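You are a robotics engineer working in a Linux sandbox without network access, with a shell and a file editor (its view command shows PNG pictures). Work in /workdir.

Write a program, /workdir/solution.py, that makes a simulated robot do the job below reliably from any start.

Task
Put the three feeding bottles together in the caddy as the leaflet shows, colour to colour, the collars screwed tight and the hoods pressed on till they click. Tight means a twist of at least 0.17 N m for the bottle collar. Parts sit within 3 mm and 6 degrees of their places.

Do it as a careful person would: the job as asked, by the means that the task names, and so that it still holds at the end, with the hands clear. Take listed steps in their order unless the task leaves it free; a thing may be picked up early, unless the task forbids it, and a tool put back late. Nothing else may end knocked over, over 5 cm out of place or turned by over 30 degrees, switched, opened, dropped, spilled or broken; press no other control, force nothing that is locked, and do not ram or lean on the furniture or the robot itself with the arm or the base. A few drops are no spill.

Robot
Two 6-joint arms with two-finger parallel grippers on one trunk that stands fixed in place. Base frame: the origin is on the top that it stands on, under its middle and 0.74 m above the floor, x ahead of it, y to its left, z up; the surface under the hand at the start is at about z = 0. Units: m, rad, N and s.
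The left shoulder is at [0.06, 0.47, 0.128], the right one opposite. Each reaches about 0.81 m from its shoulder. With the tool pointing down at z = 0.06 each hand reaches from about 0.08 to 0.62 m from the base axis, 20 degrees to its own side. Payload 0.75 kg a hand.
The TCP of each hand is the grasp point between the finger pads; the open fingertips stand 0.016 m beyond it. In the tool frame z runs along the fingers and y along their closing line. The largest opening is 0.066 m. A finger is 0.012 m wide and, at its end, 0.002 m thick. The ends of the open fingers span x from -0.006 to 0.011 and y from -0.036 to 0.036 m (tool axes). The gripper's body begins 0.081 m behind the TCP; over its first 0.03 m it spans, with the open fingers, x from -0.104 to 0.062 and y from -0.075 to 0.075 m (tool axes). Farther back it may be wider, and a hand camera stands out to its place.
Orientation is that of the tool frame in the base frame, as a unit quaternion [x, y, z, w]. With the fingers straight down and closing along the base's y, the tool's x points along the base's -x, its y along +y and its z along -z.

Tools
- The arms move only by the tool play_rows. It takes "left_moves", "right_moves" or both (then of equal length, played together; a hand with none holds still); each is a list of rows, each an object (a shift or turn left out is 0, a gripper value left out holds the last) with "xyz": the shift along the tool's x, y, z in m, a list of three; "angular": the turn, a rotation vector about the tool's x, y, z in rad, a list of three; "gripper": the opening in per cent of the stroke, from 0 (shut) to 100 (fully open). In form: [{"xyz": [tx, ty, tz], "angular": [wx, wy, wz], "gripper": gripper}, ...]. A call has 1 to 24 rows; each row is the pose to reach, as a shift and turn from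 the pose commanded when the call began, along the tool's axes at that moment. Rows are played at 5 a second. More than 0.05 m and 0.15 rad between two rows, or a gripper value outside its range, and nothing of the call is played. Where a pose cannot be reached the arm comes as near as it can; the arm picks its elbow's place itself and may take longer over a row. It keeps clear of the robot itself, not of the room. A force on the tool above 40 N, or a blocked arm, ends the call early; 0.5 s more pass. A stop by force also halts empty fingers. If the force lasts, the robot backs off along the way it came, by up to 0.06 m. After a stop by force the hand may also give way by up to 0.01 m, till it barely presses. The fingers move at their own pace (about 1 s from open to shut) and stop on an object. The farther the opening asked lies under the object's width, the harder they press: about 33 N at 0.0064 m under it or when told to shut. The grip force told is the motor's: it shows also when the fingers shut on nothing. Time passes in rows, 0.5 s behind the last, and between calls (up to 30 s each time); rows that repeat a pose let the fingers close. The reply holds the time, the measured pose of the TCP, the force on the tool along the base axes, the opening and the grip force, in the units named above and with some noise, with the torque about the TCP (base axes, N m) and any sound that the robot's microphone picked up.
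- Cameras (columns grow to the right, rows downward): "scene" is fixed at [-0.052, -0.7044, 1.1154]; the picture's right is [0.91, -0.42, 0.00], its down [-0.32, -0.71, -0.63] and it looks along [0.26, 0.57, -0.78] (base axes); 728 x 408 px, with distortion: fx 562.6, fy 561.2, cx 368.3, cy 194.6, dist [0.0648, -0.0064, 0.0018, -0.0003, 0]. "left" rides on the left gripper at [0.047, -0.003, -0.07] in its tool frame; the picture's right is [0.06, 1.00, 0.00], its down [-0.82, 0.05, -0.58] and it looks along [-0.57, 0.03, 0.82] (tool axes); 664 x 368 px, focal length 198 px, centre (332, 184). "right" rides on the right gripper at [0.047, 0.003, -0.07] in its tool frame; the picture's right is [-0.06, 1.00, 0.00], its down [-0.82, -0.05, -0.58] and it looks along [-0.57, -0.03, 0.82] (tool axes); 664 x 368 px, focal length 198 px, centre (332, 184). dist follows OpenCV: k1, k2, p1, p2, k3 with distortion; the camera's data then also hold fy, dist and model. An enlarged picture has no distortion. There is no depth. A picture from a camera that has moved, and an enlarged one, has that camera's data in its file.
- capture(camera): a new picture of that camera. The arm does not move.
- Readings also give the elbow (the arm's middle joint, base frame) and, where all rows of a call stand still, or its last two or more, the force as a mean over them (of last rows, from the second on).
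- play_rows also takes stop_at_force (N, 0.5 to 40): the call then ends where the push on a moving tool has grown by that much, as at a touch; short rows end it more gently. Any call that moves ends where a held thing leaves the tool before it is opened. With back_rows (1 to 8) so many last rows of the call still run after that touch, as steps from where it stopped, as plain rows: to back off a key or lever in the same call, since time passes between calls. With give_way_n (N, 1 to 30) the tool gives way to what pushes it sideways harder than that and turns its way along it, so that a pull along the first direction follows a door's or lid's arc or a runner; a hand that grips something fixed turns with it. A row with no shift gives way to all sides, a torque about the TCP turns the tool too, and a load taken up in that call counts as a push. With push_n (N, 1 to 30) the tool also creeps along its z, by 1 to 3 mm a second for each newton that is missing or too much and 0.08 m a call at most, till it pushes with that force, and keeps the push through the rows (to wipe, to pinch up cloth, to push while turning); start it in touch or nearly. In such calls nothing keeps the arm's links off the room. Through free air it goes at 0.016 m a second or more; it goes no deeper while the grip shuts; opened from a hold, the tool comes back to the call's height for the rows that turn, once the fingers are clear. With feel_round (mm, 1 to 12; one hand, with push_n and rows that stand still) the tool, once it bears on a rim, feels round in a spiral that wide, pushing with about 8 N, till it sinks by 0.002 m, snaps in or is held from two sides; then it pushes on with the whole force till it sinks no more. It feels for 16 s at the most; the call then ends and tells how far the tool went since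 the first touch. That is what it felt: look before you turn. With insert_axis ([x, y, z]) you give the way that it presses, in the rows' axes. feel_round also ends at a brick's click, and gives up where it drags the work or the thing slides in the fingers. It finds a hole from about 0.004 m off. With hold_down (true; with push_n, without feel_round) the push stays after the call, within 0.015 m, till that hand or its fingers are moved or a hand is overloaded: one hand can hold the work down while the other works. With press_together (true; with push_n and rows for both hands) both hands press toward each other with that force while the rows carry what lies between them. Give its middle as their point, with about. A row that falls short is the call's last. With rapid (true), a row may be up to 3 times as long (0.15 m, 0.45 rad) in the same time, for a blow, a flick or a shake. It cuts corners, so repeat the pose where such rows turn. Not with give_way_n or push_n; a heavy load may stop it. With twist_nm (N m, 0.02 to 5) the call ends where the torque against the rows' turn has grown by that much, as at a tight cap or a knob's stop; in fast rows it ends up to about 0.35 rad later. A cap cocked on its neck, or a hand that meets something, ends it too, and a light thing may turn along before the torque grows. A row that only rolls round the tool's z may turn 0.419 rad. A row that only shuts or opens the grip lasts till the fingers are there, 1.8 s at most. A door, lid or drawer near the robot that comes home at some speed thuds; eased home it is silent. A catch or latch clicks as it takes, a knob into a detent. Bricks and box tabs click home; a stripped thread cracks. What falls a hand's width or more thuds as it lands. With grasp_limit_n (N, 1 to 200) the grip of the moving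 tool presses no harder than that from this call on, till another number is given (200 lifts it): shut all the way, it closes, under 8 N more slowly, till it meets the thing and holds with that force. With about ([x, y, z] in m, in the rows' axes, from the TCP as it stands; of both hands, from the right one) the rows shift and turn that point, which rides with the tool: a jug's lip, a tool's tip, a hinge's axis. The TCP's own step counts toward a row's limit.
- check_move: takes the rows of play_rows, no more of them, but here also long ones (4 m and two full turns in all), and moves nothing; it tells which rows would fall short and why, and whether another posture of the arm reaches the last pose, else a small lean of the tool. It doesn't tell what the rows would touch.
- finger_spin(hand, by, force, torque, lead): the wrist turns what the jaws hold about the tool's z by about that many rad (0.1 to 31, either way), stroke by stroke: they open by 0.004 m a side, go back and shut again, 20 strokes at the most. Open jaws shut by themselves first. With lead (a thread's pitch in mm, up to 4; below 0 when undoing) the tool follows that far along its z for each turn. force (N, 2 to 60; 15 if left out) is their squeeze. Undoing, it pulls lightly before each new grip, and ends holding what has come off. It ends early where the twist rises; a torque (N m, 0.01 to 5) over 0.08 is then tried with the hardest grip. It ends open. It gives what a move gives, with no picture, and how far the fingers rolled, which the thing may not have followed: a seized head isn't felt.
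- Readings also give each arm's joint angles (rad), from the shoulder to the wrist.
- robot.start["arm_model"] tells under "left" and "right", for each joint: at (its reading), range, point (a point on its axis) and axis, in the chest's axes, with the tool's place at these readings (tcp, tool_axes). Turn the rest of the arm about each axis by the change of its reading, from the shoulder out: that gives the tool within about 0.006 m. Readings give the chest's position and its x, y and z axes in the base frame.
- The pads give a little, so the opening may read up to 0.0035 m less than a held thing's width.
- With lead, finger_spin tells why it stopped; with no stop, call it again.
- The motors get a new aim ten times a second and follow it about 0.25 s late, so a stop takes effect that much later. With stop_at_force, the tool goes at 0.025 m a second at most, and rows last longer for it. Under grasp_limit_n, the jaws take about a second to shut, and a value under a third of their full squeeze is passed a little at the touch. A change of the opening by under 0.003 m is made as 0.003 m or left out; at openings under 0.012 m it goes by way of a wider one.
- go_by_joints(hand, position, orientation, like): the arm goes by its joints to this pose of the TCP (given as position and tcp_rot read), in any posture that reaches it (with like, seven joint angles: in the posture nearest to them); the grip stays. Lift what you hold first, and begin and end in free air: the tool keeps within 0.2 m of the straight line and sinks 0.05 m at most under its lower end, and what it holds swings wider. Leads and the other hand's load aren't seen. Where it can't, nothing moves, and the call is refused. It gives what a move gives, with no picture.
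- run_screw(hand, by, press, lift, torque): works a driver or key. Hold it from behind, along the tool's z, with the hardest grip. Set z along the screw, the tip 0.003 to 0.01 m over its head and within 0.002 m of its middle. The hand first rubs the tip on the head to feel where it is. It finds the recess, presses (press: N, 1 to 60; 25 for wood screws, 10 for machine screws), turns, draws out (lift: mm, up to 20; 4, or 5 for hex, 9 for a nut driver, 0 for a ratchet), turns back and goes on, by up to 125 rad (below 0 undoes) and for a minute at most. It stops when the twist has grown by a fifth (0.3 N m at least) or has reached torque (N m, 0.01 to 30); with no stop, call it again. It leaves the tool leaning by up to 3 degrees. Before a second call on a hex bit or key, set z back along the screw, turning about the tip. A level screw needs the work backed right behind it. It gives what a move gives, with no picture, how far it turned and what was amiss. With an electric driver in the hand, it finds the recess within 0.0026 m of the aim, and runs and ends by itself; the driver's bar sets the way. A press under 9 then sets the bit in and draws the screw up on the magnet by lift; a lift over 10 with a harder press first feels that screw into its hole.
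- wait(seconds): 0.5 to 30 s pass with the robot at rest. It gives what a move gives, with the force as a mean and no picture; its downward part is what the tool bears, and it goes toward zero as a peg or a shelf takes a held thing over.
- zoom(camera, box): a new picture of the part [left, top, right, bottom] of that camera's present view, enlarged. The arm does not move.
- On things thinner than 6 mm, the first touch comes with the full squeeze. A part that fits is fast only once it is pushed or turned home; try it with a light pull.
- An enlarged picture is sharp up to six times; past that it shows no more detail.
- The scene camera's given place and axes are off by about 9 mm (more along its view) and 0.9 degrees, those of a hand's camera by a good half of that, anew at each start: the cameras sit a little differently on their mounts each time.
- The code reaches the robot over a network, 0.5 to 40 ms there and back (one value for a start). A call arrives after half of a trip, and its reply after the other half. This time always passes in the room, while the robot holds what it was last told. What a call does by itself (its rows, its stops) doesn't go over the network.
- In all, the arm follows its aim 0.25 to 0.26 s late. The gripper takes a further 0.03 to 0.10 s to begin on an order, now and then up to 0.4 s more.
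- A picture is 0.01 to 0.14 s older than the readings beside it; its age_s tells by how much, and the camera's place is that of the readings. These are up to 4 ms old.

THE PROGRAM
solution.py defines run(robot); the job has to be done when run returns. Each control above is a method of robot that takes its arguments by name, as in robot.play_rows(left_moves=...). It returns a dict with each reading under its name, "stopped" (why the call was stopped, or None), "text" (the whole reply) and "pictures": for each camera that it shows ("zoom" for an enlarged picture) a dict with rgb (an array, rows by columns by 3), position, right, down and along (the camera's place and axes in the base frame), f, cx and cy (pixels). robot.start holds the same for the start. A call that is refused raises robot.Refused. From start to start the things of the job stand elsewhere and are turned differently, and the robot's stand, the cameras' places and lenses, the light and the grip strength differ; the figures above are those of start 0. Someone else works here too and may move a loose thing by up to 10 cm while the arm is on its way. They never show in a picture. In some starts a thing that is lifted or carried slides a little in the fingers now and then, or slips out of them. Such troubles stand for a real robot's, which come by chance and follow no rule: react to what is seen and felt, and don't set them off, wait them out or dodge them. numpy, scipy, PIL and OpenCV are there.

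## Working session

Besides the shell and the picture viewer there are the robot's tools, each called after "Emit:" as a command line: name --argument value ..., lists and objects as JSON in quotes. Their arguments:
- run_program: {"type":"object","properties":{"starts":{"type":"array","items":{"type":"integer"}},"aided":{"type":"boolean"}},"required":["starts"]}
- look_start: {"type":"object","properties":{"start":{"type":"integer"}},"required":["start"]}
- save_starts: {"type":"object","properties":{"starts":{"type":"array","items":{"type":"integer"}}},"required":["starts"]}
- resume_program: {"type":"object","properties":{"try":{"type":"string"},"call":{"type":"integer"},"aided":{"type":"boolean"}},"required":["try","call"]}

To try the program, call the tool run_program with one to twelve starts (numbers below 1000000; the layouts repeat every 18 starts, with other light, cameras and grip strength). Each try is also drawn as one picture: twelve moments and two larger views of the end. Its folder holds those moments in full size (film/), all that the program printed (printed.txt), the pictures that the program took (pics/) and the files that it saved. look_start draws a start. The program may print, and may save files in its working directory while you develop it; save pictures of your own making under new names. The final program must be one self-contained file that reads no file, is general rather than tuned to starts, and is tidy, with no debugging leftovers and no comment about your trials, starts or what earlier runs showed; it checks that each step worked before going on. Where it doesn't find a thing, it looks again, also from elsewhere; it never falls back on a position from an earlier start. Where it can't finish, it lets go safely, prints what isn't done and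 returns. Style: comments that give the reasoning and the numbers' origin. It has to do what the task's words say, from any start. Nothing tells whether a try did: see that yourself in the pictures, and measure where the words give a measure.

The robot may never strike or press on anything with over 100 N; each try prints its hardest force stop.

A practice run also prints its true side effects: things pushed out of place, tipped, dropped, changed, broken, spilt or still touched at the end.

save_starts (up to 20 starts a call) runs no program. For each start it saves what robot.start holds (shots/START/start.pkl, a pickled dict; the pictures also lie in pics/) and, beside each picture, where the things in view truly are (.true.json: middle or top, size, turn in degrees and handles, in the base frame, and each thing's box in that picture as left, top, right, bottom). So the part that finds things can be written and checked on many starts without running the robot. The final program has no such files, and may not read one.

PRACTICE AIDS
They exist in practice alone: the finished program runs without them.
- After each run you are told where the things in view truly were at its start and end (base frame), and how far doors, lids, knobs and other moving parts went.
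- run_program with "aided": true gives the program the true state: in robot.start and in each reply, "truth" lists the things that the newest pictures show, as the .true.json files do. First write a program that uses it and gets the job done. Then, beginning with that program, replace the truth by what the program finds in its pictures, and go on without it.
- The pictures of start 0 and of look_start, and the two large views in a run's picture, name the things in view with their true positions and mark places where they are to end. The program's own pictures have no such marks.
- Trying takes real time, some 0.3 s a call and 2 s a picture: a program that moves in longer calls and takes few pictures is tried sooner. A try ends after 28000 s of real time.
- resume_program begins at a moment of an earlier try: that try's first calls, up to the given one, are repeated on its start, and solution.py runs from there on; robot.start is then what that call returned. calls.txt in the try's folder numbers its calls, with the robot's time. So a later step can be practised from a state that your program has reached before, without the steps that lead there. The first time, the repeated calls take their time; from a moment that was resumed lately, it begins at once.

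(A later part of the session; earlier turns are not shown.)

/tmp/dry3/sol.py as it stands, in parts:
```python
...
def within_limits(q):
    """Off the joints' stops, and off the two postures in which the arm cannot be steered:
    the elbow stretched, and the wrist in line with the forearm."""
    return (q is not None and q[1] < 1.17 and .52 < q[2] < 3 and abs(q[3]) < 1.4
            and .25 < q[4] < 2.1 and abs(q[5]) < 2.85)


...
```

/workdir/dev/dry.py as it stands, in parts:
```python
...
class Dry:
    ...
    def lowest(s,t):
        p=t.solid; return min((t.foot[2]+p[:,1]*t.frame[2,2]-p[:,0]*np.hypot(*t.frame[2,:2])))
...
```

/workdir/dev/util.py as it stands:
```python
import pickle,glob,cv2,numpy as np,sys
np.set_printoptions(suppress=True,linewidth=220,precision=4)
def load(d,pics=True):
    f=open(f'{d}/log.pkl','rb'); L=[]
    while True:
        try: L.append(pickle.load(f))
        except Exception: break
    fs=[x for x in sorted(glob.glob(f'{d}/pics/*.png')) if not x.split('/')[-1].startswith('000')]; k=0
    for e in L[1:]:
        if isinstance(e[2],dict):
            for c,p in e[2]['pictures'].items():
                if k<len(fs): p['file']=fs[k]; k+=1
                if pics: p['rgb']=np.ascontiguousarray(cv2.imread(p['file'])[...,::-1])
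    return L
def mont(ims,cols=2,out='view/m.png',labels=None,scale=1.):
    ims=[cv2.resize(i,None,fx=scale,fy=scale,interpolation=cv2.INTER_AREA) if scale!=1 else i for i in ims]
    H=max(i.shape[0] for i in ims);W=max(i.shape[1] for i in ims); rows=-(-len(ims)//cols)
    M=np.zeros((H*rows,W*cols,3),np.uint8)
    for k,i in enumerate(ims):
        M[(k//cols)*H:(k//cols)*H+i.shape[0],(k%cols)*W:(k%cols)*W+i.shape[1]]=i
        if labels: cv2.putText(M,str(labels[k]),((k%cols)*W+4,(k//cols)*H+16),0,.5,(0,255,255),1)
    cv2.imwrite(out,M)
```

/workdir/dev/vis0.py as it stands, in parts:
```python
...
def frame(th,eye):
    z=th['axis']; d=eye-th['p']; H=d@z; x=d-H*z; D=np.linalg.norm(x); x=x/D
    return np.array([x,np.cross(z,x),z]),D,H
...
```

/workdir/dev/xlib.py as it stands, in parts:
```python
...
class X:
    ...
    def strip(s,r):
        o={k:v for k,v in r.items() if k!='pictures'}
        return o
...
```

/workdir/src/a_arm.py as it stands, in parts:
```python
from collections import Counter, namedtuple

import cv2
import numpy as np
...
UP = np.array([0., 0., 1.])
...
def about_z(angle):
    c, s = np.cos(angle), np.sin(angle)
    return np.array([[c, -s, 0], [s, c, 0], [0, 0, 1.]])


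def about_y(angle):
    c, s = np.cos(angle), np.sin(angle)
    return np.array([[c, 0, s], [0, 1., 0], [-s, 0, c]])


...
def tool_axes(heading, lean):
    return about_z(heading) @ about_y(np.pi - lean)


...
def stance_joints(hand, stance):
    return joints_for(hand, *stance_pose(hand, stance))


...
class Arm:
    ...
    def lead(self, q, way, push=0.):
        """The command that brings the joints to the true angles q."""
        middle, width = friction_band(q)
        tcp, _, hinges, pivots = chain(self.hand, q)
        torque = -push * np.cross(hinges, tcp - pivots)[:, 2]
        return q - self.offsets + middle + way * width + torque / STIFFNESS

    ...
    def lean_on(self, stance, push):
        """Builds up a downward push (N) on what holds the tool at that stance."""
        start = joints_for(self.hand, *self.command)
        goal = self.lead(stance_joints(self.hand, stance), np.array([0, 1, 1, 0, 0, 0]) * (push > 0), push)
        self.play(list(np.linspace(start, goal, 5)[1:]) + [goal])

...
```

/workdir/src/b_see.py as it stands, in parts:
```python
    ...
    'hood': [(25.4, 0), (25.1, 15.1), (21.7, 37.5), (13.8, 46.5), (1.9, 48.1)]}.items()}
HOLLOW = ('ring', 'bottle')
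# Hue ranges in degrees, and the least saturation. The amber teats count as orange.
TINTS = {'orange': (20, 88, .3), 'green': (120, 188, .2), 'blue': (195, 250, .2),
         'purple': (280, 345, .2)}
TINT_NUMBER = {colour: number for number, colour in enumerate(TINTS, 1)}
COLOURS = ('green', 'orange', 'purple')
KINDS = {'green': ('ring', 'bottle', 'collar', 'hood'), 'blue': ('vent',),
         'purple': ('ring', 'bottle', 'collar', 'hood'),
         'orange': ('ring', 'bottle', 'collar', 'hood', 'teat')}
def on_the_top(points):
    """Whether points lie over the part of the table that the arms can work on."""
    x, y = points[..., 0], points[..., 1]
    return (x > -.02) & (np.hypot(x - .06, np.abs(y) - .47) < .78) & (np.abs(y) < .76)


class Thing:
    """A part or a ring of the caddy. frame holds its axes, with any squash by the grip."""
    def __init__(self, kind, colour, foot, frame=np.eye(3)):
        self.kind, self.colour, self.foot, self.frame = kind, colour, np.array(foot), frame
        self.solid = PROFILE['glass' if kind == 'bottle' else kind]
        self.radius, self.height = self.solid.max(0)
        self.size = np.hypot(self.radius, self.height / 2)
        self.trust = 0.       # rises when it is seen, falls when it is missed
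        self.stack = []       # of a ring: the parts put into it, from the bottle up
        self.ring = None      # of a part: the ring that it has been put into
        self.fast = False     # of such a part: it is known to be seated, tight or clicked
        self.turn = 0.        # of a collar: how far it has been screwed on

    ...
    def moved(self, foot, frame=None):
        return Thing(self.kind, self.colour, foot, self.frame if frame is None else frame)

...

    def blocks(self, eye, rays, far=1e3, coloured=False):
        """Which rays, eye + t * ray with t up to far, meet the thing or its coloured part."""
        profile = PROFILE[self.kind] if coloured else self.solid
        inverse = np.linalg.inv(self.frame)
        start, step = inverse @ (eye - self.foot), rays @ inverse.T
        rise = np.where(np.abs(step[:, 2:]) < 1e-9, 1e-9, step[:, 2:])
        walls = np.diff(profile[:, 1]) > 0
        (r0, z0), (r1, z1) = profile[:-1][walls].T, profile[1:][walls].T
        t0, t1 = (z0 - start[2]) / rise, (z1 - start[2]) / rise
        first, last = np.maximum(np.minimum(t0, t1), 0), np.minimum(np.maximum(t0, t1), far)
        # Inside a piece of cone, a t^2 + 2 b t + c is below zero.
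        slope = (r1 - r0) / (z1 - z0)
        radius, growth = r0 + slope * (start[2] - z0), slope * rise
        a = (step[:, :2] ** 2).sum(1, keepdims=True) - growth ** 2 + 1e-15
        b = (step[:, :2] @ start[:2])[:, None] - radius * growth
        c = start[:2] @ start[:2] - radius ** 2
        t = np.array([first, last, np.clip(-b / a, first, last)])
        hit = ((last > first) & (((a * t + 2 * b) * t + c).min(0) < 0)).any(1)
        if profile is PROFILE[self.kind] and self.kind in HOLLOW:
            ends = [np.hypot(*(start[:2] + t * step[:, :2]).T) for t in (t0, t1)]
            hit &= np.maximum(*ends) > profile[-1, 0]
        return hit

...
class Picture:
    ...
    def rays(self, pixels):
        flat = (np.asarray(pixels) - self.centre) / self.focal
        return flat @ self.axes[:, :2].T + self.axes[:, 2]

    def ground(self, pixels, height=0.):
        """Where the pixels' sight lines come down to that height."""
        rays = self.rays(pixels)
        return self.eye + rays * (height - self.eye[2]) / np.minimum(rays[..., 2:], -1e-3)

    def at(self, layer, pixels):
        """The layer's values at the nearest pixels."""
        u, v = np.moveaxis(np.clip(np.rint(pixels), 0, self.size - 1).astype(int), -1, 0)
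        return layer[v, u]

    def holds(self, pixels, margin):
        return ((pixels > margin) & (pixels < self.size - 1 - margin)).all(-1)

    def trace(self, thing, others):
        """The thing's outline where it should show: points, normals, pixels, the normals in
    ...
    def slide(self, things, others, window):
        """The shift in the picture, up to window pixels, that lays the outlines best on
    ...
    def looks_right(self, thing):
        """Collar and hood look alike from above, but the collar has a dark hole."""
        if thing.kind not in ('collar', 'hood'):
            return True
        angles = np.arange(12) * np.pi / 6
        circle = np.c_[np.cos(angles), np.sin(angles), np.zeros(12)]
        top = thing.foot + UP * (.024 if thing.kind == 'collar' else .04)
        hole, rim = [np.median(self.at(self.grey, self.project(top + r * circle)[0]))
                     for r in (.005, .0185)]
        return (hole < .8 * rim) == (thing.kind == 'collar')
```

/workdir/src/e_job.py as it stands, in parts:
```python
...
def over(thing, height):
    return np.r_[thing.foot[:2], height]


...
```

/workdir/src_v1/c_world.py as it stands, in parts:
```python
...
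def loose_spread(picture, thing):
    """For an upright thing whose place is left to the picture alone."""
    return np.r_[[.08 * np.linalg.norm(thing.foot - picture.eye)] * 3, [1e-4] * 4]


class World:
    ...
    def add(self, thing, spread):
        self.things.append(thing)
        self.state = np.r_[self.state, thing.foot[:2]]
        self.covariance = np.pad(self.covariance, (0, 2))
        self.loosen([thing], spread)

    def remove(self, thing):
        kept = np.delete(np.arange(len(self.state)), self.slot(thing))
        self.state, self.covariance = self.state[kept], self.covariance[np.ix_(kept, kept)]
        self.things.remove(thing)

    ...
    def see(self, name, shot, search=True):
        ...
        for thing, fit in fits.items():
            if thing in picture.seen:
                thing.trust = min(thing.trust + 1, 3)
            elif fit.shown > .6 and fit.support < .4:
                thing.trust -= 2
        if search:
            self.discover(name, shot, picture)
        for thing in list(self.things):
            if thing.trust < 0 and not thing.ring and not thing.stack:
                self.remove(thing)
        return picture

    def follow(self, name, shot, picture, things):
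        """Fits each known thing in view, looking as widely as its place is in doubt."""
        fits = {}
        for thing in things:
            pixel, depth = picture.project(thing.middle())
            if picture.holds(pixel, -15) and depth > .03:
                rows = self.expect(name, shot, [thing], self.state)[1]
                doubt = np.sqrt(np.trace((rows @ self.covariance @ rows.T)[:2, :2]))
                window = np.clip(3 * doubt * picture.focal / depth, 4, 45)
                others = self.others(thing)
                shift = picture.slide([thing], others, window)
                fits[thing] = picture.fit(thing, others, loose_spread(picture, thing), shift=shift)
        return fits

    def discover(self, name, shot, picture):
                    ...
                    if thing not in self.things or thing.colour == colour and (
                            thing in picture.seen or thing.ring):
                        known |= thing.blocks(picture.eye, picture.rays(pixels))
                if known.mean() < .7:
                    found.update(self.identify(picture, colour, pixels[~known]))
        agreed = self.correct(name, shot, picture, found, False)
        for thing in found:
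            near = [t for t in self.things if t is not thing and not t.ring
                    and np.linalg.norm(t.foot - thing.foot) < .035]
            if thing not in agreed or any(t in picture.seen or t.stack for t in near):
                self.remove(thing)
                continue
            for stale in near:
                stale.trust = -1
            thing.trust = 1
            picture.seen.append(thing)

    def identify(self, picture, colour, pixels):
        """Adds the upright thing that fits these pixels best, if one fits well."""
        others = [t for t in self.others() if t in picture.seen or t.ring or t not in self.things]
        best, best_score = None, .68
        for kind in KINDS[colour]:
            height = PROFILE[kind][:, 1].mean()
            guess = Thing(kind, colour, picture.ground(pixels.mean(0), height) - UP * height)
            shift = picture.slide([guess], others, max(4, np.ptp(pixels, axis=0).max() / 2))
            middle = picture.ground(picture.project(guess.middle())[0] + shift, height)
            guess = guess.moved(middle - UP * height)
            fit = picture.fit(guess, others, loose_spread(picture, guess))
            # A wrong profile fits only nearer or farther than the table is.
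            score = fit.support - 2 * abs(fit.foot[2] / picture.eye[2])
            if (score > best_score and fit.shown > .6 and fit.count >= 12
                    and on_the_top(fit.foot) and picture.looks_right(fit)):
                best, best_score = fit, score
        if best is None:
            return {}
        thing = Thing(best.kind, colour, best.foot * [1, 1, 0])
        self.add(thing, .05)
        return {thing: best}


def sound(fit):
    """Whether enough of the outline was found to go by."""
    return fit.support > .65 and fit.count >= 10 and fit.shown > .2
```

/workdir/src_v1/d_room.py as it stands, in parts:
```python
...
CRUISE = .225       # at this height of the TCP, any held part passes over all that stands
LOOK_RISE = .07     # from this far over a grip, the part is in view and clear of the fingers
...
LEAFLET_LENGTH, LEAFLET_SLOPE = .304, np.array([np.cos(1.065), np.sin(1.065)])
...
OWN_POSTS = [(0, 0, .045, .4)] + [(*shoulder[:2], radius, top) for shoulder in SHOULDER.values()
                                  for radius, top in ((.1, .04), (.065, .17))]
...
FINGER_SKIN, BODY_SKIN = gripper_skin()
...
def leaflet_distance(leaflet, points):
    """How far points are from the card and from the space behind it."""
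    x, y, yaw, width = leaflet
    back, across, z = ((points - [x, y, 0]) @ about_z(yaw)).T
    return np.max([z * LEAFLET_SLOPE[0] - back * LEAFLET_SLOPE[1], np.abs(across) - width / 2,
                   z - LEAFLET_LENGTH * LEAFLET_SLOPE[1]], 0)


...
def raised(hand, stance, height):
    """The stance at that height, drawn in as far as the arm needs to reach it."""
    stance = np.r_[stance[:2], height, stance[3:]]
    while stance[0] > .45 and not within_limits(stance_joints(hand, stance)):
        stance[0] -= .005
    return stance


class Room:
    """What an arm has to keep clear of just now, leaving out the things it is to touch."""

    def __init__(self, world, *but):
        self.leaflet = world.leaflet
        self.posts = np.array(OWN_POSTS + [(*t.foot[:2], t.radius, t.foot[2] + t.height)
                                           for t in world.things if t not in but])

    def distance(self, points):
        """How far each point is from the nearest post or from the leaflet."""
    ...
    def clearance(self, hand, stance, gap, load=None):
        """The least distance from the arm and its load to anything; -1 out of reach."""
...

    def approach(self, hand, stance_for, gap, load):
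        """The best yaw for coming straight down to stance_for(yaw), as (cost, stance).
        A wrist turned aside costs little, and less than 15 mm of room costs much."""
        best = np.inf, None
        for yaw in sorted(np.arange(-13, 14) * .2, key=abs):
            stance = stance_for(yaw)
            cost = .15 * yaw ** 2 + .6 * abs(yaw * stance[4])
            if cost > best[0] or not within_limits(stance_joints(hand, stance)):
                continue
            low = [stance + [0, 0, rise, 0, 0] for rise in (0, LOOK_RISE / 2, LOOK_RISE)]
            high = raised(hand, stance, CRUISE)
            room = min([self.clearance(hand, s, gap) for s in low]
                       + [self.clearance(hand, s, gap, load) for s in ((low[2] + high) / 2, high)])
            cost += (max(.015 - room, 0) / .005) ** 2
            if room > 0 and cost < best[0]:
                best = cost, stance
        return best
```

```bash
cd /workdir; cat dev/replay.py dev/dry.py dev/sum.sh; ls runs; ls runs/019_start28 | head -30
```

```text
# Replays a run's replies through that run's own solution.py (or through src/), with hooks.
exec(open('dev/util.py').read())
import os,time,io,copy
class Done(BaseException): pass
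class Fake:
    class Refused(Exception): pass
    def __init__(s,d,stop=1e9): s.L=load(d,False); s.start=s.L[0][2]; s.i=0; s.stop=stop
    def __getattr__(s,name):
        def call(**k):
            s.i+=1
            if s.i>=len(s.L) or s.i>s.stop: raise Done()
            n,kk,r=s.L[s.i]
            if n!=name: print('diverged at',s.i,n,name); raise Done()
            if isinstance(r,str): raise s.Refused(r)
            r=dict(r); r['pictures']={c:dict(p,rgb=np.ascontiguousarray(cv2.imread(p['file'])[...,::-1])) for c,p in r['pictures'].items()}
            return r
        return call
def replay(d,hook=None,stop=1e9,src=False):
    d=os.path.abspath(d); code=open(d+'/solution.py').read() if not src else ''.join(open(f).read() for f in sorted(glob.glob('/workdir/src/[a-z]_*.py'))+['/workdir/dev/rec.py','/workdir/dev/wrap.py'])
    fake=Fake(d,stop); rp=os.environ.get('RP','/tmp/rp'); os.makedirs(rp,exist_ok=True); cwd=os.getcwd(); os.chdir(rp); G={'__name__':'sol'}
    try:
        exec(compile(code,'sol','exec'),G); G['FAKE']=fake
        f=G['Job'].__init__
        def init(s,*a): f(s,*a); G['JOB']=s
        G['Job'].__init__=init
        if hook: hook(G)
        try: G['run'](fake)
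        except (Done,Fake.Refused): pass
    finally: os.chdir(cwd)
    return G
# Dry run: an ideal kinematic robot with flat-shaded pictures, to catch slips in the logic.
import sys,os,pickle,time,glob,numpy as np,cv2
np.set_printoptions(suppress=True,linewidth=220,precision=4)
code=''.join(open(f).read() for f in sorted(glob.glob('/workdir/src/[a-z]_*.py'))+['/workdir/dev/rec.py','/workdir/dev/wrap.py'])
seed=int(sys.argv[1]); TR=pickle.load(open('/workdir/truth18.pkl','rb'))[seed%18]; START=pickle.load(open(f'/workdir/shots/{seed%18}/start.pkl','rb'))
os.makedirs(f'/tmp/dry{seed}',exist_ok=True); os.chdir(f'/tmp/dry{seed}'); open('sol.py','w').write(code); exec(compile(code,'sol.py','exec'))
RGB={'green':(50,150,70),'orange':(210,100,30),'purple':(120,50,160),'blue':(90,170,230)}
class Dry:
    class Refused(Exception): pass
    def __init__(s):
        s.start=START; s.t=0; s.things=[]; n={}; s.q={}; s.cmd={}; s.gap={h:.066 for h in HANDS}; s.held={h:None for h in HANDS}; s.mount={}; s.turn={}; s.calls=0; s.heard=None; s.mz=0; s.events=[]
        for t in TR:
            k=t['name'].split()[-1]; c=np.r_[t['centre'][:2],0]
            if k=='caddy': a=np.radians(t['yaw']); s.things+=[Thing('ring',COLOURS[i+1],c+i*.095*np.array([np.cos(a),np.sin(a),0])) for i in(-1,0,1)]
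            else: n[k]=n.get(k,-1)+1; s.things.append(Thing(k,'blue' if k=='vent' else 'orange' if k=='teat' else COLOURS[n[k]],c))
        for h in HANDS:
            s.q[h]=np.delete(START[h+'_joint angles'],2)*MIRROR[h]; s.cmd[h]=tcp,ax=chain(h,s.q[h])[:2]; e,v=World.told_pose(START['pictures'][h]); s.mount[h]=(e-tcp)@ax,ax.T@v
    def reply(s,stopped=None):
        r=dict(stopped=stopped,clock=round(s.t,1),pictures={},heard=s.heard); s.heard=None
        for h in HANDS: r.update({h+'_joint angles':np.insert(s.q[h]*MIRROR[h],2,0).tolist(),h+'_finger_gap':s.gap[h],h+'_moment':[0,0,s.mz],h+'_wrist_force':[0,0,0],h+'_position':chain(h,s.q[h])[0].tolist()})
        return r
    def floor(s,t):
        near=[o for o in s.things if o is not t and np.linalg.norm((o.foot-t.foot)[:2])<.01 and o.foot[2]<t.foot[2]+.02]
        if not near: return None
        return HANDLING[t.kind].seat if t.kind!='collar' else max(.109-s.turn.get(t,0)*.003/6.28,.105)
    def lowest(s,t):
        p=t.solid; return min((t.foot[2]+p[:,1]*t.frame[2,2]-p[:,0]*np.hypot(*t.frame[2,:2])))
    def move(s,h,tcp,ax):
        qc=joints_for(h,tcp,ax); q0=s.q[h].copy(); m,w=friction_band(q0); m,w=friction_band(np.clip(q0,qc-m-w,qc-m+w)); q=np.clip(q0,qc-m-w,qc-m+w)
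        if s.held[h]:
            t,l=s.held[h]; p,a=chain(h,q)[:2]; c=l.out_of(p,a); t.foot,t.frame=c.foot,c.frame; z=s.floor(t); pen=(z-t.foot[2]) if z else -s.lowest(t)
            if pen>0:
                q=joints_for(h,p+UP*pen,a); t.foot=t.foot+UP*pen
                if t.kind=='hood' and pen>.01 and z: s.heard='snap'
                if t.kind=='collar' and z: s.turn[t]=s.turn.get(t,0)+q[5]-q0[5]; s.mz=.35 if s.turn[t]>9 else .08
        s.q[h]=q
    def play_rows(s,left_moves=None,right_moves=None,**k):
        h='left' if left_moves else 'right'; rows=left_moves or right_moves; o,a=s.cmd[h]; last=(np.zeros(3),np.eye(3)); assert len(rows)<=24; s.calls+=1
        for r in rows:
            x,R=np.array(r.get('xyz',[0,0,0.])),turned(r.get('angular',[0,0,0])); w=Rotation.from_matrix(last[1].T@R).as_rotvec()
            if np.linalg.norm(x-last[0])>.05 or np.linalg.norm(w)>(.419 if np.linalg.norm(w[:2])<1e-9 and np.linalg.norm(x-last[0])<1e-9 else .15): raise s.Refused('row steps farther than a row can')
            last=x,R; s.cmd[h]=o+a@x,a@R; s.move(h,*s.cmd[h]); s.t+=.2
            if 'gripper' in r: s.fingers(h,r['gripper']*.00066)
            for e in s.events:
                if e(s,h): s.t+=.5; return s.reply('what it held left the tool')
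        s.t+=.5; return s.reply()
    def fingers(s,h,g):
        tcp,ax=chain(h,s.q[h])[:2]
        if s.held[h]:
            if g>s.gap[h]+.002:
                t=s.held[h][0]; s.held[h]=None; s.gap[h]=g; z=s.floor(t); u=t.frame[:,2]
                if u[2]>.9: t.frame=np.eye(3); t.foot[2]=z or 0
                else: t.foot[2]-=s.lowest(t)
            return
        s.gap[h]=g
        c=[t for t in s.things if t.kind!='ring' and t.blocks(tcp+ax[:,2]*.008-ax[:,1]*.03,ax[:,1][None],far=.06)[0] and g<HANDLING[t.kind].width]
        if c:
            t=max(c,key=lambda t:t.foot[2]); l=t.within(tcp,ax); l.foot[1]-=l.middle()[1]; s.held[h]=t,l; s.gap[h]=HANDLING[t.kind].width-.002
    def wait(s,seconds): s.t+=seconds; return s.reply()
    def go_by_joints(s,hand,position,orientation,like=None):
        s.cmd[hand]=np.array(position),Rotation.from_quat(orientation).as_matrix(); s.move(hand,*s.cmd[hand]); return s.reply()
    def draw(s,eye,view,f,W,H):
        im=np.full((H,W,3),128,np.float32); rays=np.dstack([(np.arange(W)[None]+.5-W/2)/f+np.zeros((H,1)),(np.arange(H)[:,None]+.5-H/2)/f+np.zeros((1,W)),np.ones((H,W))])@view.T
        n=np.array([-LEAFLET_SLOPE[1],0,LEAFLET_SLOPE[0]]); o=np.array([.64,.12,0]); t=((o-eye)@n)/(rays@n); P=eye+rays*t[...,None]; im[(t>0)&(abs(P[...,1]-.12)<.18)&(P[...,2]>0)&(P[...,2]<.266)]=200
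        for t in sorted(s.things,key=lambda t:(-round(np.linalg.norm((t.foot-eye)[:2]),2),t.foot[2])):
            c=(t.foot+t.frame[:,2]*t.height/2-eye)@view
            if c[2]<.02: continue
            d=rays@(view@c)/np.linalg.norm(rays,axis=2)/np.linalg.norm(c); m=d>np.sqrt(max(1-(t.size/np.linalg.norm(c))**2,0)); r=rays[m]
            if not len(r): continue
            hit=t.blocks(eye,r,coloured=True); col=np.tile(np.float32(RGB[t.colour]),(len(r),1))
            if t.kind=='bottle':
                inv=np.linalg.inv(t.frame); e=inv@(eye-t.foot); st=r@inv.T; a=(st[:,:2]**2).sum(1); b=st[:,:2]@e[:2]; tt=(-b-np.sqrt(np.maximum(b*b-a*(e[:2]@e[:2]-.0261**2),0)))/a; z=e[2]+tt*st[:,2]; hit&=(z>.0687)&(z<.0826)
            if t.kind=='collar':
                inv=np.linalg.inv(t.frame); e=inv@(eye-t.foot); st=r@inv.T; z=.0258 if e[2]>.013 else 0; p=e+st*((z-e[2])/st[:,2:]); hole=np.hypot(p[:,0],p[:,1])<(.0145 if z else .02); col[hole]*=.5
            v=im[m]; v[hit]=col[hit]; im[m]=v
        im=cv2.GaussianBlur(im,(0,0),.6).astype(np.uint8); s.npic=getattr(s,'npic',0)+1; cv2.imwrite(f'p{s.npic:03d}.png',im[...,::-1])
        return dict(rgb=im,position=eye,right=view[:,0],down=view[:,1],along=view[:,2],f=f,cx=W/2,cy=H/2)
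    def capture(s,camera):
        tcp,ax=chain(camera,s.q[camera])[:2]; p,t=s.mount[camera]; return dict(pictures={camera:s.draw(tcp+ax@p,ax@t,198,664,368)})
    def zoom(s,camera,box):
        p=START['pictures'][camera]; e,v=World.told_pose(p); d=v@np.array([((box[0]+box[2])/2-p['cx'])/p['f'],((box[1]+box[3])/2-p['cy'])/p['f'],1]); d/=np.linalg.norm(d); r=np.cross(v[:,1],d); r/=np.linalg.norm(r)
        return dict(pictures={'zoom':s.draw(e,np.c_[r,np.cross(d,r),d],p['f']*min(728/(box[2]-box[0]),408/(box[3]-box[1])),728,408)})
D=Dry()
if len(sys.argv)>2: exec(open('/workdir/dev/dry_events.py').read())
run(D)
print('t',round(D.t),'calls',D.calls,'pics',D.npic,'cpu',round(time.process_time()))
for r in D.things[:3]: print(r,[f'{t}{((t.foot-r.foot)*1e3).round(0)}' for t in D.things[3:] if np.linalg.norm((t.foot-r.foot)[:2])<.02])
#!/bin/bash
# usage: sum.sh 019 [max lines]
for d in /workdir/runs/$1_start*; do echo "== ${d##*/} $(tail -1 $d/log.txt) surveys $(grep -c SURVEY $d/log.txt) setdowns $(grep -c SET_DOWN $d/log.txt) snaps $(grep -c heard=snap $d/log.txt)"
grep "SNAG\|WATCH tipped\|REFUSED\|stopped=[^N]\|heard=[^sN]\|REMEASURE\|Traceback" $d/log.txt | cut -c1-200 | awk '!s[substr($0,index($0," "))]++' | head -${2:-8}; done
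002_start0
003_start0
004_start0
004_start1
004_start2
005_start0
006_start0
007_start0
008_start0
009_start0
010_start0
011_start0
012_start0
013_start0
014_start13
015_start0
015_start11
015_start14
015_start16
015_start3
015_start4
015_start5
015_start8
016_start0
016_start16
017_start0
018_start1
018_start16
018_start4
018_start7
019_start18
019_start19
019_start20
019_start21
019_start22
019_start23
019_start24
019_start25
019_start26
019_start27
019_start28
019_start29
calls.txt
film
film.png
log.pkl
log.txt
pics
printed.txt
solution.py
```

```bash
cd /workdir; cat dev/sum.sh >/dev/null; for d in runs/019_start*; do echo "== ${d##*/}"; grep "SNAG\|stopped=[^N]\|heard=[^sN]" $d/log.txt | cut -c1-150 | awk '!s[substr($0,index($0," "))]++' | head -5; done; cat dev/screws.py; python dev/screws.py 019 | cut -c1-200
```

```text
== 019_start18
#416 SNAG in take: the green hood is not where it stood
== 019_start19
== 019_start20
#162 SNAG in take: the fingers did not get the teat
== 019_start21
#139 SNAG in take: the fingers did not get the vent
== 019_start22
#455 SNAG in leave: the green hood has come off its bottle
== 019_start23
#119 SNAG in take: the fingers did not get the vent
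== 019_start24
== 019_start25
#133 SNAG in take: the fingers did not get the vent
== 019_start26
#165 SNAG in measure_load: the teat does not show in the fingers
#186 SNAG in leave: the teat has come off its bottle
== 019_start27
#190 SNAG in take: something is in the way to the teat
== 019_start28
#213 play_rows t=340.8 stopped=stopped in row 14 (right hand): the held thing left the tool; the commanded pose is now the measured one heard=thud
#213 SNAG in put: the move was stopped: stopped in row 14 (right hand): the held thing left the tool; the commanded pose is now the measured one
#557 SNAG in put: the orange ring is not where it stood
== 019_start29
#119 SNAG in take: the fingers did not get the vent
import re,sys,glob
for d in sorted(glob.glob(f'runs/{sys.argv[1]}_start*')):
    cur=None
    import pickle
    for l in open(d+'/log.txt'):
        if 'SECURE' in l: cur=[]; z0=None
        m=re.match(r'\s+#\d+ (\w+) (\S*) p \[(.*?)\] gap (\S+) F \[(.*?)\] M \[(.*?)\]',l)
        if cur is not None and m:
            k=m[1]; z=float(m[3].split()[2]); F=float(m[5].split(',')[2]); M=float(m[6].split(',')[2])
            if k=='grip' and m[2]=='0': z0=z; cur.append('|')
            if k=='roll' and float(m[4])<.06: cur.append(f'{M*100:.0f}'); last=F
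            if k=='lean_on' and m[2]=='0': cur.append(f'({z-z0:.0f},{last:.0f}N)')
        if cur is not None and 'leave' in l:
            if 'collar' in l: print(d[-3:],' '.join(cur))
            cur=None
t18 | 7 12 0 (-5,15N) | 0 1 5 (-2,23N) | 5 37 39 (-3,18N) | 39 (-2,20N)
t18 | 7 5 4 (-4,17N) | 5 6 4 (-2,17N) | 6 43 35 (-2,16N) | 46 (-3,21N)
t18 | 5 3 4 (-3,18N) | 9 6 4 (-4,18N) | 5 39 40 (-4,20N) | 45 (-1,16N)
t19 | 6 3 -1 (-3,21N) | 9 3 2 (-2,15N) | 3 25 29 (-2,22N) | 27 (-3,18N)
t19 | 3 7 5 (-4,11N) | 3 10 7 (-4,17N) | 7 38 34 (-2,22N) | 30 (-2,19N)
t19 | 3 11 5 (-3,24N) | 4 8 7 (-3,20N) | -2 27 27 (-2,18N) | 46 (0,20N)
t20 | -1 6 6 (-3,21N) | 1 7 4 (-3,14N) | 9 32 31 (-2,14N) | 46 (0,24N)
t20 | 1 8 4 (-3,15N) | 2 6 2 (-4,15N) | 1 31 29 (-1,20N) | 33 (-0,25N)
t20 | 2 9 9 (-5,17N) | 7 11 13 (-3,18N) | 5 36 31 (-2,20N) | 43 (-2,24N)
t21 | 3 6 9 (-2,15N) | 6 3 5 (-3,13N) | 7 35 42 (-2,17N) | 36 (1,20N)
t21 | 5 5 -1 (-2,13N) | 4 -1 -2 (-2,17N) | 5 23 26 (-2,16N) | 28 30 (-3,14N)
t21 | 0 9 2 (-3,22N) | 5 6 4 (-2,14N) | 3 29 24 (-4,19N) | 32 39 37 (-0,20N)
t22 | 11 8 3 (-5,24N) | 3 4 11 (-4,25N) | 2 40 37 (-4,21N) | 35 (-1,18N)
t22 | 6 8 4 (-2,17N) | 2 9 9 (-2,15N) | 6 40 34 (-3,17N) | 32 (-2,22N)
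t22 | 3 4 5 (-4,23N) | 7 8 5 (-5,17N) | 3 39 37 (-2,20N) | 39 (-1,22N)
t23 | 10 7 8 (-2,17N) | 7 4 5 (-4,20N) | 8 32 23 (-3,22N) | 34 24 28 (-8,13N) | 34 37 (-3,20N)
t23 | 5 6 5 (-4,16N) | 8 3 9 (-4,17N) | 3 31 36 (-4,25N) | 32 (-2,17N)
t23 | 8 5 4 (-2,17N) | 9 5 3 (-3,18N) | 3 28 36 (-2,22N) | 32 (-2,20N)
t24 | 7 -1 8 (-4,18N) | 2 5 5 (-3,18N) | 6 33 39 (-7,10N) | 33 (-1,20N)
t24 | 7 2 6 (-3,12N) | 8 2 4 (-0,18N) | 8 36 37 (-4,16N) | 34 (-2,14N)
t24 | 9 6 7 (-2,21N) | 3 4 6 (-4,18N) | 0 36 32 (-4,13N) | 32 (-2,17N)
t25 | 1 7 1 (-3,25N) | 4 7 5 (-2,16N) | 9 35 33 (-1,18N) | 36 (-1,21N)
t25 | 2 5 -2 (-3,20N) | 8 3 7 (-2,20N) | 2 36 39 (-3,19N) | 38 (-0,25N)
t25 | -1 8 5 (-2,21N) | 5 10 1 (-3,19N) | 3 32 29 (-3,20N) | 43 (-1,26N)
t27 | 5 6 9 (-3,22N) | 5 9 7 (-3,22N) | 4 41 32 (-3,16N) | 33 (-1,16N)
t27 | 8 9 9 (-2,18N) | 6 6 6 (-4,16N) | 5 33 39 (-3,19N) | 38 (-1,16N)
t27 | 2 8 6 (-4,14N) | 7 10 6 (-1,15N) | 2 34 42 (-2,21N) | 46 (-1,17N)
t28 | 6 5 2 (-7,17N) | 5 6 4 (-2,19N) | 8 30 29 (-5,12N) | 37 (3,27N)
t28 | 5 6 3 (-7,16N) | 7 14 32 (-13,16N) | 4 2 34 (-6,18N) | 38 45 (-6,16N)
t29 | 6 6 6 (-6,13N) | 6 5 9 (-4,14N) | 6 38 35 (-4,14N) | 36 (-0,16N)
t29 | 4 6 8 (-0,22N) | 5 5 9 (-3,17N) | 5 37 29 (-9,13N) | 40 (-2,14N)
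t29 | 10 4 3 (-3,14N) | 10 8 4 (-4,16N) | 8 32 31 (-3,19N) | 34 (-4,18N)
```

```bash
cd /workdir; cat /tmp/s1.log /tmp/s2.log; cat > /tmp/t1.py <<'E'
exec(open('dev/vt.py').read())
print('max lean (deg) by yaw; fingers pointing along yaw (pos lean)/(neg lean, tool turned by pi)')
for r in (.25,.32,.4,.48,.56,.64):
    row=[]
    for yaw in np.radians([0,30,60,90,120,150,180]):
        o=[]
        for sg,y in ((1,yaw),(-1,yaw-np.pi)):
            m=0
            for l in np.arange(0,1.21,.05):
                if all(within_limits(stance_joints('right',np.array([r,.5,z,y,sg*l]))) for z in (.025,.09)): m=l
            o.append(m)
        row.append('%3.0f/%3.0f'%tuple(np.degrees(o)))
    print(r,'  '.join(row))
import pickle
S=pickle.load(open('shots/0/start.pkl','rb')); print([j['range'] for j in S['arm_model']['right']['joints']] if 'joints' in S['arm_model']['right'] else S['arm_model']['right'])
L=load('runs/019_start28',False)
for i in range(213,240):
    for t in L[i][2].get('truth',[]):
        if t['tilt']>20: print(i,t); break
    else: continue
    break
E
python /tmp/t1.py
```

```text
max lean (deg) by yaw; fingers pointing along yaw (pos lean)/(neg lean, tool turned by pi)
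0.25  26/  0   37/ 37   63/ 69   69/ 69   69/ 69   26/ 69    0/ 69
0.32  26/  0   37/ 37   69/ 69   69/ 69   69/ 69   40/ 63    0/ 57
0.4  29/  0   40/ 40   66/ 66   69/ 69   69/ 69   49/ 49    0/ 43
0.48  32/  0   43/ 43   66/ 66   69/ 69   54/ 54   32/ 32    0/ 29
0.56  37/  0   49/ 49   69/ 69   63/ 63    9/  9    3/  3    0/  3
0.64  43/  0   54/ 54   69/ 69    0/  0    0/  0    0/  0    0/  0
{'at': [0.88191, 0.16528, 0.0, 1.40394, 0.0014, 1.58249, 0.87965], 'range': [[-3.05433, 3.05433], [-1.81514, 1.22173], [0.0, 0.0], [0.03491, 3.10669], [-3.05433, 3.05433], [-1.8326, 2.19911], [-3.05433, 3.05433]], 'point': [[0.06, -0.47, -0.048], [0.06, -0.47, 0.0], [0.06, -0.47, 0.0], [0.1287, -0.3865, 0.2861], [0.2559, -0.2322, 0.2865], [0.3194, -0.155, 0.2866], [0.3186, -0.1557, 0.1819]], 'axis': [[0.0, 0.0, 1.0], [-0.7719, 0.6357, 0.0], [0.0, 0.0, 0.0], [-0.7719, 0.6357, 0.0], [0.6357, 0.7719, 0.0016], [-0.7719, 0.6357, 0.0015], [-0.0075, -0.0068, -0.9999]], 'slides': [False, False, False, False, False, False, False], 'tcp': [0.318, -0.1563, 0.0869], 'tool_axes': [[-1.0, -0.0014, 0.0068], [-0.0015, 1.0, -0.0068], [-0.0067, -0.0068, -1.0]]}
213 {'name': 'bottle teat', 'centre': [0.461, -0.095, 0.011], 'size': [0.037, 0.037, 0.038], 'yaw': 21.0, 'tilt': 112, 'foot_top_z': [-0.021, 0.042]}
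```

```bash
cd /workdir; cat dev/pic.py; grep -n "look z=0.2[0-9]*\|TAKE" runs/019_start24/log.txt | head -20 | cut -c1-140; python dev/pic.py runs/019_start24 1 0,0,664,368 2 9 11 23 25
```

```text
# usage: pic.py run scale x0,y0,x1,y1 cols n1 n2 ...   (n = call numbers of log.txt)
exec(open('dev/util.py').read())
L=load(sys.argv[1],False); sc=float(sys.argv[2]); box=[int(v) for v in sys.argv[3].split(',')]; ims=[]
for n in sys.argv[5:]:
    p=list(L[int(n)][2]['pictures'].values())[0]; im=cv2.imread(p['file'])[box[1]:box[3],box[0]:box[2]]
    ims.append(cv2.resize(np.clip(im*1.25,0,255).astype(np.uint8),None,fx=sc,fy=sc,interpolation=cv2.INTER_CUBIC))
mont(ims,int(sys.argv[4]),labels=sys.argv[5:])
3:  #7 look z=0.280 seen 5/5
5:  #9 look z=0.280 seen 8/10
7:  #11 look z=0.280 seen 13/15
8:  #13 look z=0.298 seen 11/18
10:  #17 look z=0.290 seen 9/18
11:  #19 look z=0.268 seen 2/18
13:  #22 look z=0.292 seen 10/18
15:  #24 look z=0.292 seen 8/18
17:  #26 look z=0.292 seen 15/18
18:  #28 look z=0.298 seen 14/18
19:  #30 look z=0.294 seen 10/18
20:  #32 look z=0.288 seen 8/18
21:  #34 look z=0.270 seen 4/18
22:#35 t=59.1 TAKE left orange bottle[0.125 0.087 0.000] [0.39 -1.40 0.08 0.00 0.25]
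23:  #38 look z=0.224 seen 12/18 | bottle T[124 85 0] y37 t0 e[1 2 0]
29:  #46 look z=0.226 seen 6/17 gap 0.0508 load [19.3 -0.2 72.1] tilt [-0.1 0.3] z=151.2 off [-2.3 -0.1] ring seen TRUE off [-2 0] TRUE z=15
34:  #53 look z=0.227 seen 11/18 | ring T[329 -7 0] y90 t0 e[3 4 0] | bottle T[329 -7 5] y58 t0 e[2 4 0]
36:#53 t=89.8 TAKE left purple bottle[0.440 0.105 0.000] [0.53 -0.76 0.08 0.00 0.25]
37:  #55 look z=0.224 seen 8/18 | bottle T[439 100 0] y-35 t0 e[1 5 0]
43:  #63 look z=0.225 seen 8/17 gap 0.0495 load [18.9 -0.3 75.8] tilt [0.4 -0.1] z=146.9 off [1.6 0.5] ring seen TRUE off [2 0] TRUE z=147 tTraceback (most recent call last):
  File "/workdir/dev/pic.py", line 5, in <module>
    p=list(L[int(n)][2]['pictures'].values())[0]; im=cv2.imread(p['file'])[box[1]:box[3],box[0]:box[2]]
      ~~~~~~~~~~~~~~~~~~~~~~~~~~~~~~~~~~~~~~~^^^
IndexError: list index out of range
```

```bash
cd /workdir; python dev/pic.py runs/019_start24 1.5 120,40,560,368 2 11 38 
```

```text
(no output)
```

View /workdir/view/m.png

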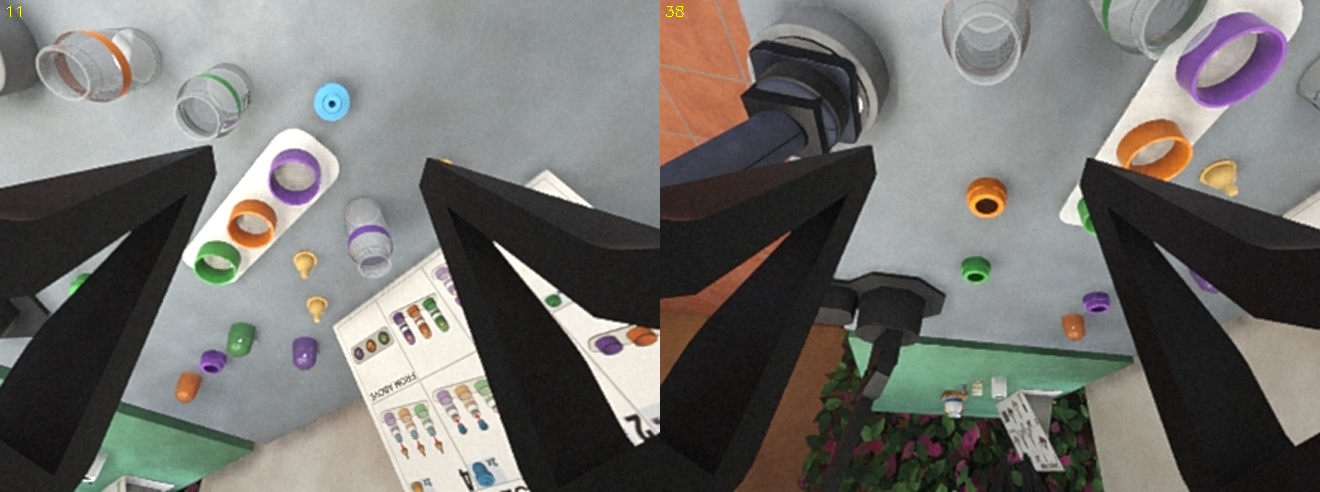

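```bash
cd /workdir; cp -r src src_v2; python - <<'E'
import re
def sub(f,a,b,n=1):
    s=open(f).read(); assert s.count(a)==n,(f,a,s.count(a)); open(f,'w').write(s.replace(a,b))
A,B,C,D='src/a_arm.py','src/b_see.py','src/c_world.py','src/d_room.py'
sub(A,"from collections import Counter, namedtuple\n","from collections import Counter, namedtuple\nfrom itertools import product\n")
sub(A,"""        goal = self.lead(stance_joints(self.hand, stance), np.array([0, 1, 1, 0, 0, 0]) * (push > 0), push)
""","""        way = np.array([0, 1, 1, 0, 0, 0]) * (push > 0)
        goal = self.lead(stance_joints(self.hand, stance), way, push)
""")
sub(B,"""HOLLOW = ('ring', 'bottle')
""","""HOLLOW = ('ring', 'bottle')
# The tilts (degrees) at which a fallen part can rest: the flats of its profile's hull.
FALLEN = {'ring': (), 'bottle': (90,), 'vent': (76, 90, 180), 'teat': (113,),
          'collar': (90, 111, 180), 'hood': (91, 99, 139, 180)}
""")
sub(B,"""        self.trust = 0. ""","""        self.upright = frame[2, 2] > .9
        self.trust = 0. """)
sub(B,"""    def blocks(self, eye, rays, far=1e3, coloured=False):
""","""    def lowest(self):
        return self.foot[2] + (self.solid @ [-np.hypot(*self.frame[2, :2]), self.frame[2, 2]]).min()

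    def post(self):
        \"\"\"x, y, radius and top of an upright post that holds the thing.\"\"\"
        if self.upright:
            return *self.foot[:2], self.radius, self.foot[2] + self.height
        x, y, z = self.foot + self.frame[:, 2] * self.height / 2
        return x, y, self.size, 2 * z

    def blocks(self, eye, rays, far=1e3, coloured=False):
""")
sub(B,"""        if thing.kind not in ('collar', 'hood'):
            return True
""","""        if thing.kind not in ('collar', 'hood') or not thing.upright:
            return True
""")
open(B,'a').write('''
    def glass_contrast(self, bottle, others):
        """How plainly the clear end of a bottle shows. Its band looks the same whichever
        way it lies, but the glass reaches 35 mm farther on the side of the foot."""
        glass = Thing('glass', None, bottle.foot, bottle.frame)
        points, _, pixels, across, _, _ = self.trace(glass, others)
        end = (points - bottle.foot) @ bottle.frame[:, 2] < .028
        lines = pixels[end, None] + np.arange(-3, 3.1)[:, None] * across[end, None]
        return np.median(np.ptp(self.at(self.grey, lines), axis=1)) if end.sum() > 5 else 0.
''')
sub(C,'''    """For an upright thing whose place is left to the picture alone."""
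    return np.r_[[.08 * np.linalg.norm(thing.foot - picture.eye)] * 3, [1e-4] * 4]
''','''    """For a thing on a level top whose place is left to the picture alone."""
    place = .08 * np.linalg.norm(thing.foot - picture.eye)
    return np.array([place, place, place, 1e-4, 1e-4, 1e-4 if thing.upright else .3, 1e-4])


def fallen_poses(kind, colour):
    """The part in each of the ways in which it can lie, about 20 degrees apart."""
    for tilt in FALLEN[kind]:
        for heading in np.arange(0, 2 * np.pi, np.pi / 8) if tilt < 180 else [0]:
            part = Thing(kind, colour, np.zeros(3), about_z(heading) @ about_y(np.radians(tilt)))
            yield part.moved(-UP * part.lowest())
''')
sub(C,"""            if thing.trust < 0 and not thing.ring and not thing.stack:
                self.remove(thing)
        return picture
""","""            if thing.trust < 0 and not thing.ring and not thing.stack:
                self.remove(thing)
            elif not thing.upright and not self.lacks(thing.kind, thing.colour):
                self.remove(thing)
        return picture

    def lacks(self, kind, colour):
        \"\"\"Whether such a part is unaccounted for after the first survey, so that it may
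        have fallen over.\"\"\"
        held = [arm.load for arm in self.arms.values() if arm.load]
        standing = [t for t in self.things if t.upright and (t.ring or t.trust > 1)]
        count = sum((t.kind, t.colour) == (kind, colour) for t in held + standing)
        return self.leaflet is not None and count < (3 if kind in ('vent', 'teat') else 1)
""")
sub(C,'''        """Fits each known thing in view, looking as widely as its place is in doubt."""''',
'''        """Fits each upright thing in view, looking as widely as its place is in doubt.
        Fallen ones may still roll, and are discovered afresh in each picture."""''')
sub(C,"if picture.holds(pixel, -15) and depth > .03:","if thing.upright and picture.holds(pixel, -15) and depth > .03:")
sub(C,"and np.linalg.norm(t.foot - thing.foot) < .035]","and np.linalg.norm((t.middle() - thing.middle())[:2]) < .03]")
s=open(C).read(); i=s.index("    def identify("); j=s.index("def sound(")
s=s[:i]+'''    def identify(self, picture, colour, pixels):
        """Adds the thing that fits these pixels best, if one fits well."""
        others = [t for t in self.others() if t in picture.seen or t.ring or t not in self.things]
        poses = [Thing(kind, colour, np.zeros(3)) for kind in KINDS[colour]]
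        poses += [pose for kind in KINDS[colour] if self.lacks(kind, colour)
                  for pose in fallen_poses(kind, colour)]
        best, best_score = None, .68
        for pose in poses:
            middle = pose.middle()
            guess = pose.moved(pose.foot - middle + picture.ground(pixels.mean(0), middle[2]))
            shift = picture.slide([guess], others, max(4, np.ptp(pixels, axis=0).max() / 2))
            guess.foot += picture.ground(pixels.mean(0) + shift, middle[2]) - guess.middle()
            fit = picture.fit(guess, others, loose_spread(picture, guess))
            if fit.shown < .6 or fit.count < 12 or not on_the_top(fit.foot):
                continue
            # A wrong profile fits only nearer or farther than the table is.
            score = fit.support - 2 * abs((fit.foot - pose.foot)[2] / picture.eye[2])
            if not pose.upright:      # among so many poses, one may fit a piece of the patch
                score -= .5 - .5 * fit.blocks(picture.eye, picture.rays(pixels), 1e3, True).mean()
            if not pose.upright and pose.kind == 'bottle':
                score -= .2 - .01 * min(picture.glass_contrast(fit, others), 20)
            if score > best_score and picture.looks_right(fit):
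                best, best_score = (fit.moved(np.r_[fit.foot[:2], pose.foot[2]]), fit), score
        if best is None:
            return {}
        self.add(best[0], .05)
        return dict([best])


'''+s[j:]
open(C,'w').write(s)
sub(D,"""    return np.max([z * LEAFLET_SLOPE[0] - back * LEAFLET_SLOPE[1], np.abs(across) - width / 2,
""","""    beside = np.abs(across) - width / 2 - .015      # its sides are found least surely
    return np.max([z * LEAFLET_SLOPE[0] - back * LEAFLET_SLOPE[1], beside,
""")
sub(D,'''    """The stance at that height, drawn in as far as the arm needs to reach it."""
    stance = np.r_[stance[:2], height, stance[3:]]
''','''    """The stance at that height, with no more than a usual lean, and drawn in as far as
    the arm needs to reach it."""
    stance = np.r_[stance[:2], height, stance[3], np.clip(stance[4], -.3, .6)]
''')
sub(D,'''class Room:
''','''def lifted(stance, rise):
    return stance + [0, 0, rise, 0, 0]


def least_height(lean):
    """Of the TCP, to keep the fingertips 3 mm and the gripper's body 7 mm off the table."""
    up = tool_axes(0, lean)[2]
    return max(.003 - (FINGER_SKIN @ up).min(), .007 - (BODY_SKIN @ up).min())


class Room:
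''')
sub(D,"""        self.posts = np.array(OWN_POSTS + [(*t.foot[:2], t.radius, t.foot[2] + t.height)
                                           for t in world.things if t not in but])
""","""        self.posts = np.array(OWN_POSTS + [t.post() for t in world.things if t not in but])
""")
s=open(D).read(); i=s.index("    def approach(")
s=s[:i]+'''    def descent(self, hand, stance, gap, load):
        """The cost of coming straight down to the stance: less than 15 mm of room costs much."""
        if not within_limits(stance_joints(hand, stance)):
            return np.inf
        low = [lifted(stance, rise) for rise in (0, LOOK_RISE / 2, LOOK_RISE)]
        high = raised(hand, stance, CRUISE)
        room = min([self.clearance(hand, s, gap) for s in low]
                   + [self.clearance(hand, s, gap, load) for s in ((low[2] + high) / 2, high)])
        return (max(.015 - room, 0) / .005) ** 2 if room > 0 else np.inf

    def approach(self, hand, stance_for, gap, load, yaws=np.arange(-13, 14) * .2):
        """The best of the stances stance_for(yaw) to come down to, as (cost, stance). A wrist
        turned aside costs a little, as it is steered less finely."""
        best = np.inf, None
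        for yaw in sorted(yaws, key=abs):
            stance = stance_for(yaw)
            cost = .15 * yaw ** 2 + .6 * abs(yaw * stance[4])
            if cost < best[0]:
                cost += self.descent(hand, stance, gap, load)
            if cost < best[0]:
                best = cost, stance
        return best
'''
open(D,'w').write(s)
E
cat /tmp/s1.log /tmp/s2.log
```

```text
(no output)
```

```bash
cd /workdir; grep -h " leave " runs/019_start*/log.txt | python -c "
import sys,re,numpy as np,collections
D=collections.defaultdict(list)
for l in sys.stdin:
    m=re.search(r'leave (.*) fast=(\w+) aside \[(.*?)\]',l); D[m[1].split()[-1],m[2]].append(np.hypot(*map(float,m[3].split())))
for k,v in D.items(): print(k,len(v),np.percentile(v,[50,90,100]).round(1))
"; cat /tmp/s1.log /tmp/s2.log
```

```text
('bottle', 'True') 36 [ 0.7  6.7 13.5]
('vent', 'True') 36 [0.6 0.9 1.3]
('teat', 'True') 33 [0.4 0.8 1. ]
('collar', 'False') 32 [0.5 1.  2.4]
('collar', 'True') 32 [0.7 1.6 3.5]
('hood', 'True') 31 [0.9 3.1 4.2]
trying again: the green hood has come off its bottle
not done on the green bottle: hood
runs/019_start22 227
trying again: the fingers did not get the vent
runs/019_start23 120
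runs/019_start24 122
trying again: the fingers did not get the vent
runs/019_start25 139
trying again: something is in the way to the teat
runs/019_start27 134
trying again: the fingers did not get the vent
runs/019_start29 150
```

```bash
cd /workdir; for d in runs/019_start*; do grep -B1 " leave .*bottle" $d/log.txt | grep -v "^--" | paste - - | python -c "
import sys,re,numpy as np
for l in sys.stdin:
    m=re.search(r'aside \[(.*?)\]',l)
    if np.hypot(*map(float,m[1].split()))>3: print('$d'[-2:],l[:230].strip())
"; done; cat /tmp/s1.log
```

```text
21 #93 look z=0.227 seen 7/18 | ring T[331 25 0] y-92 t0 e[5 4 0] | bottle T[331 25 5] y143 t0 e[-3 15 0]	  #93 leave purple bottle fast=True aside [-7.5 11.2] turn 0.0
22 #55 look z=0.223 seen 9/18 | ring T[298 58 0] y-92 t0 e[2 -2 0] | bottle T[297 59 5] y-118 t0 e[-1 4 0]	  #55 leave purple bottle fast=True aside [-4.3 6.9] turn 0.0
22 #74 look z=0.225 seen 14/18 | ring T[301 154 0] y-92 t0 e[2 -3 -0] | bottle T[301 154 5] y4 t0 e[-1 4 0]	  #74 leave orange bottle fast=True aside [-3.3 7.0] turn 0.0
24 #72 look z=0.222 seen 13/18 | ring T[329 88 0] y90 t0 e[2 4 0] | bottle T[329 88 5] y-42 t0 e[-2 12 0]	  #72 leave purple bottle fast=True aside [-3.8 8.1] turn 0.0
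25 #55 look z=0.226 seen 11/18 | ring T[327 200 0] y-94 t0 e[-8 -1 -0] | bottle T[326 200 5] y166 t0 e[-10 2 0]	  #55 leave green bottle fast=True aside [-3.0 3.4] turn 0.0
25 #75 look z=0.224 seen 9/18 | ring T[313 10 0] y-94 t0 e[-6 -3 0] | bottle UNSEEN T[314 11 5] y-97 t0 e[-10 1 0]	  #75 leave purple bottle fast=True aside [-4.0 4.1] turn 0.0
28 #100 look z=0.224 seen 12/18 | ring T[319 87 0] y-82 t0 e[6 -3 -0] | bottle UNSEEN T[319 88 5] y127 t0 e[5 -1 0]	  #100 leave green bottle fast=True aside [-1.0 3.2] turn 0.0
29 #94 look z=0.221 seen 11/18 | ring T[351 -102 0] y-88 t0 e[5 6 0] | bottle UNSEEN T[351 -102 5] y-151 t0 e[3 2 0]	  #94 leave purple bottle fast=True aside [-2.4 -4.6] turn 0.0
```

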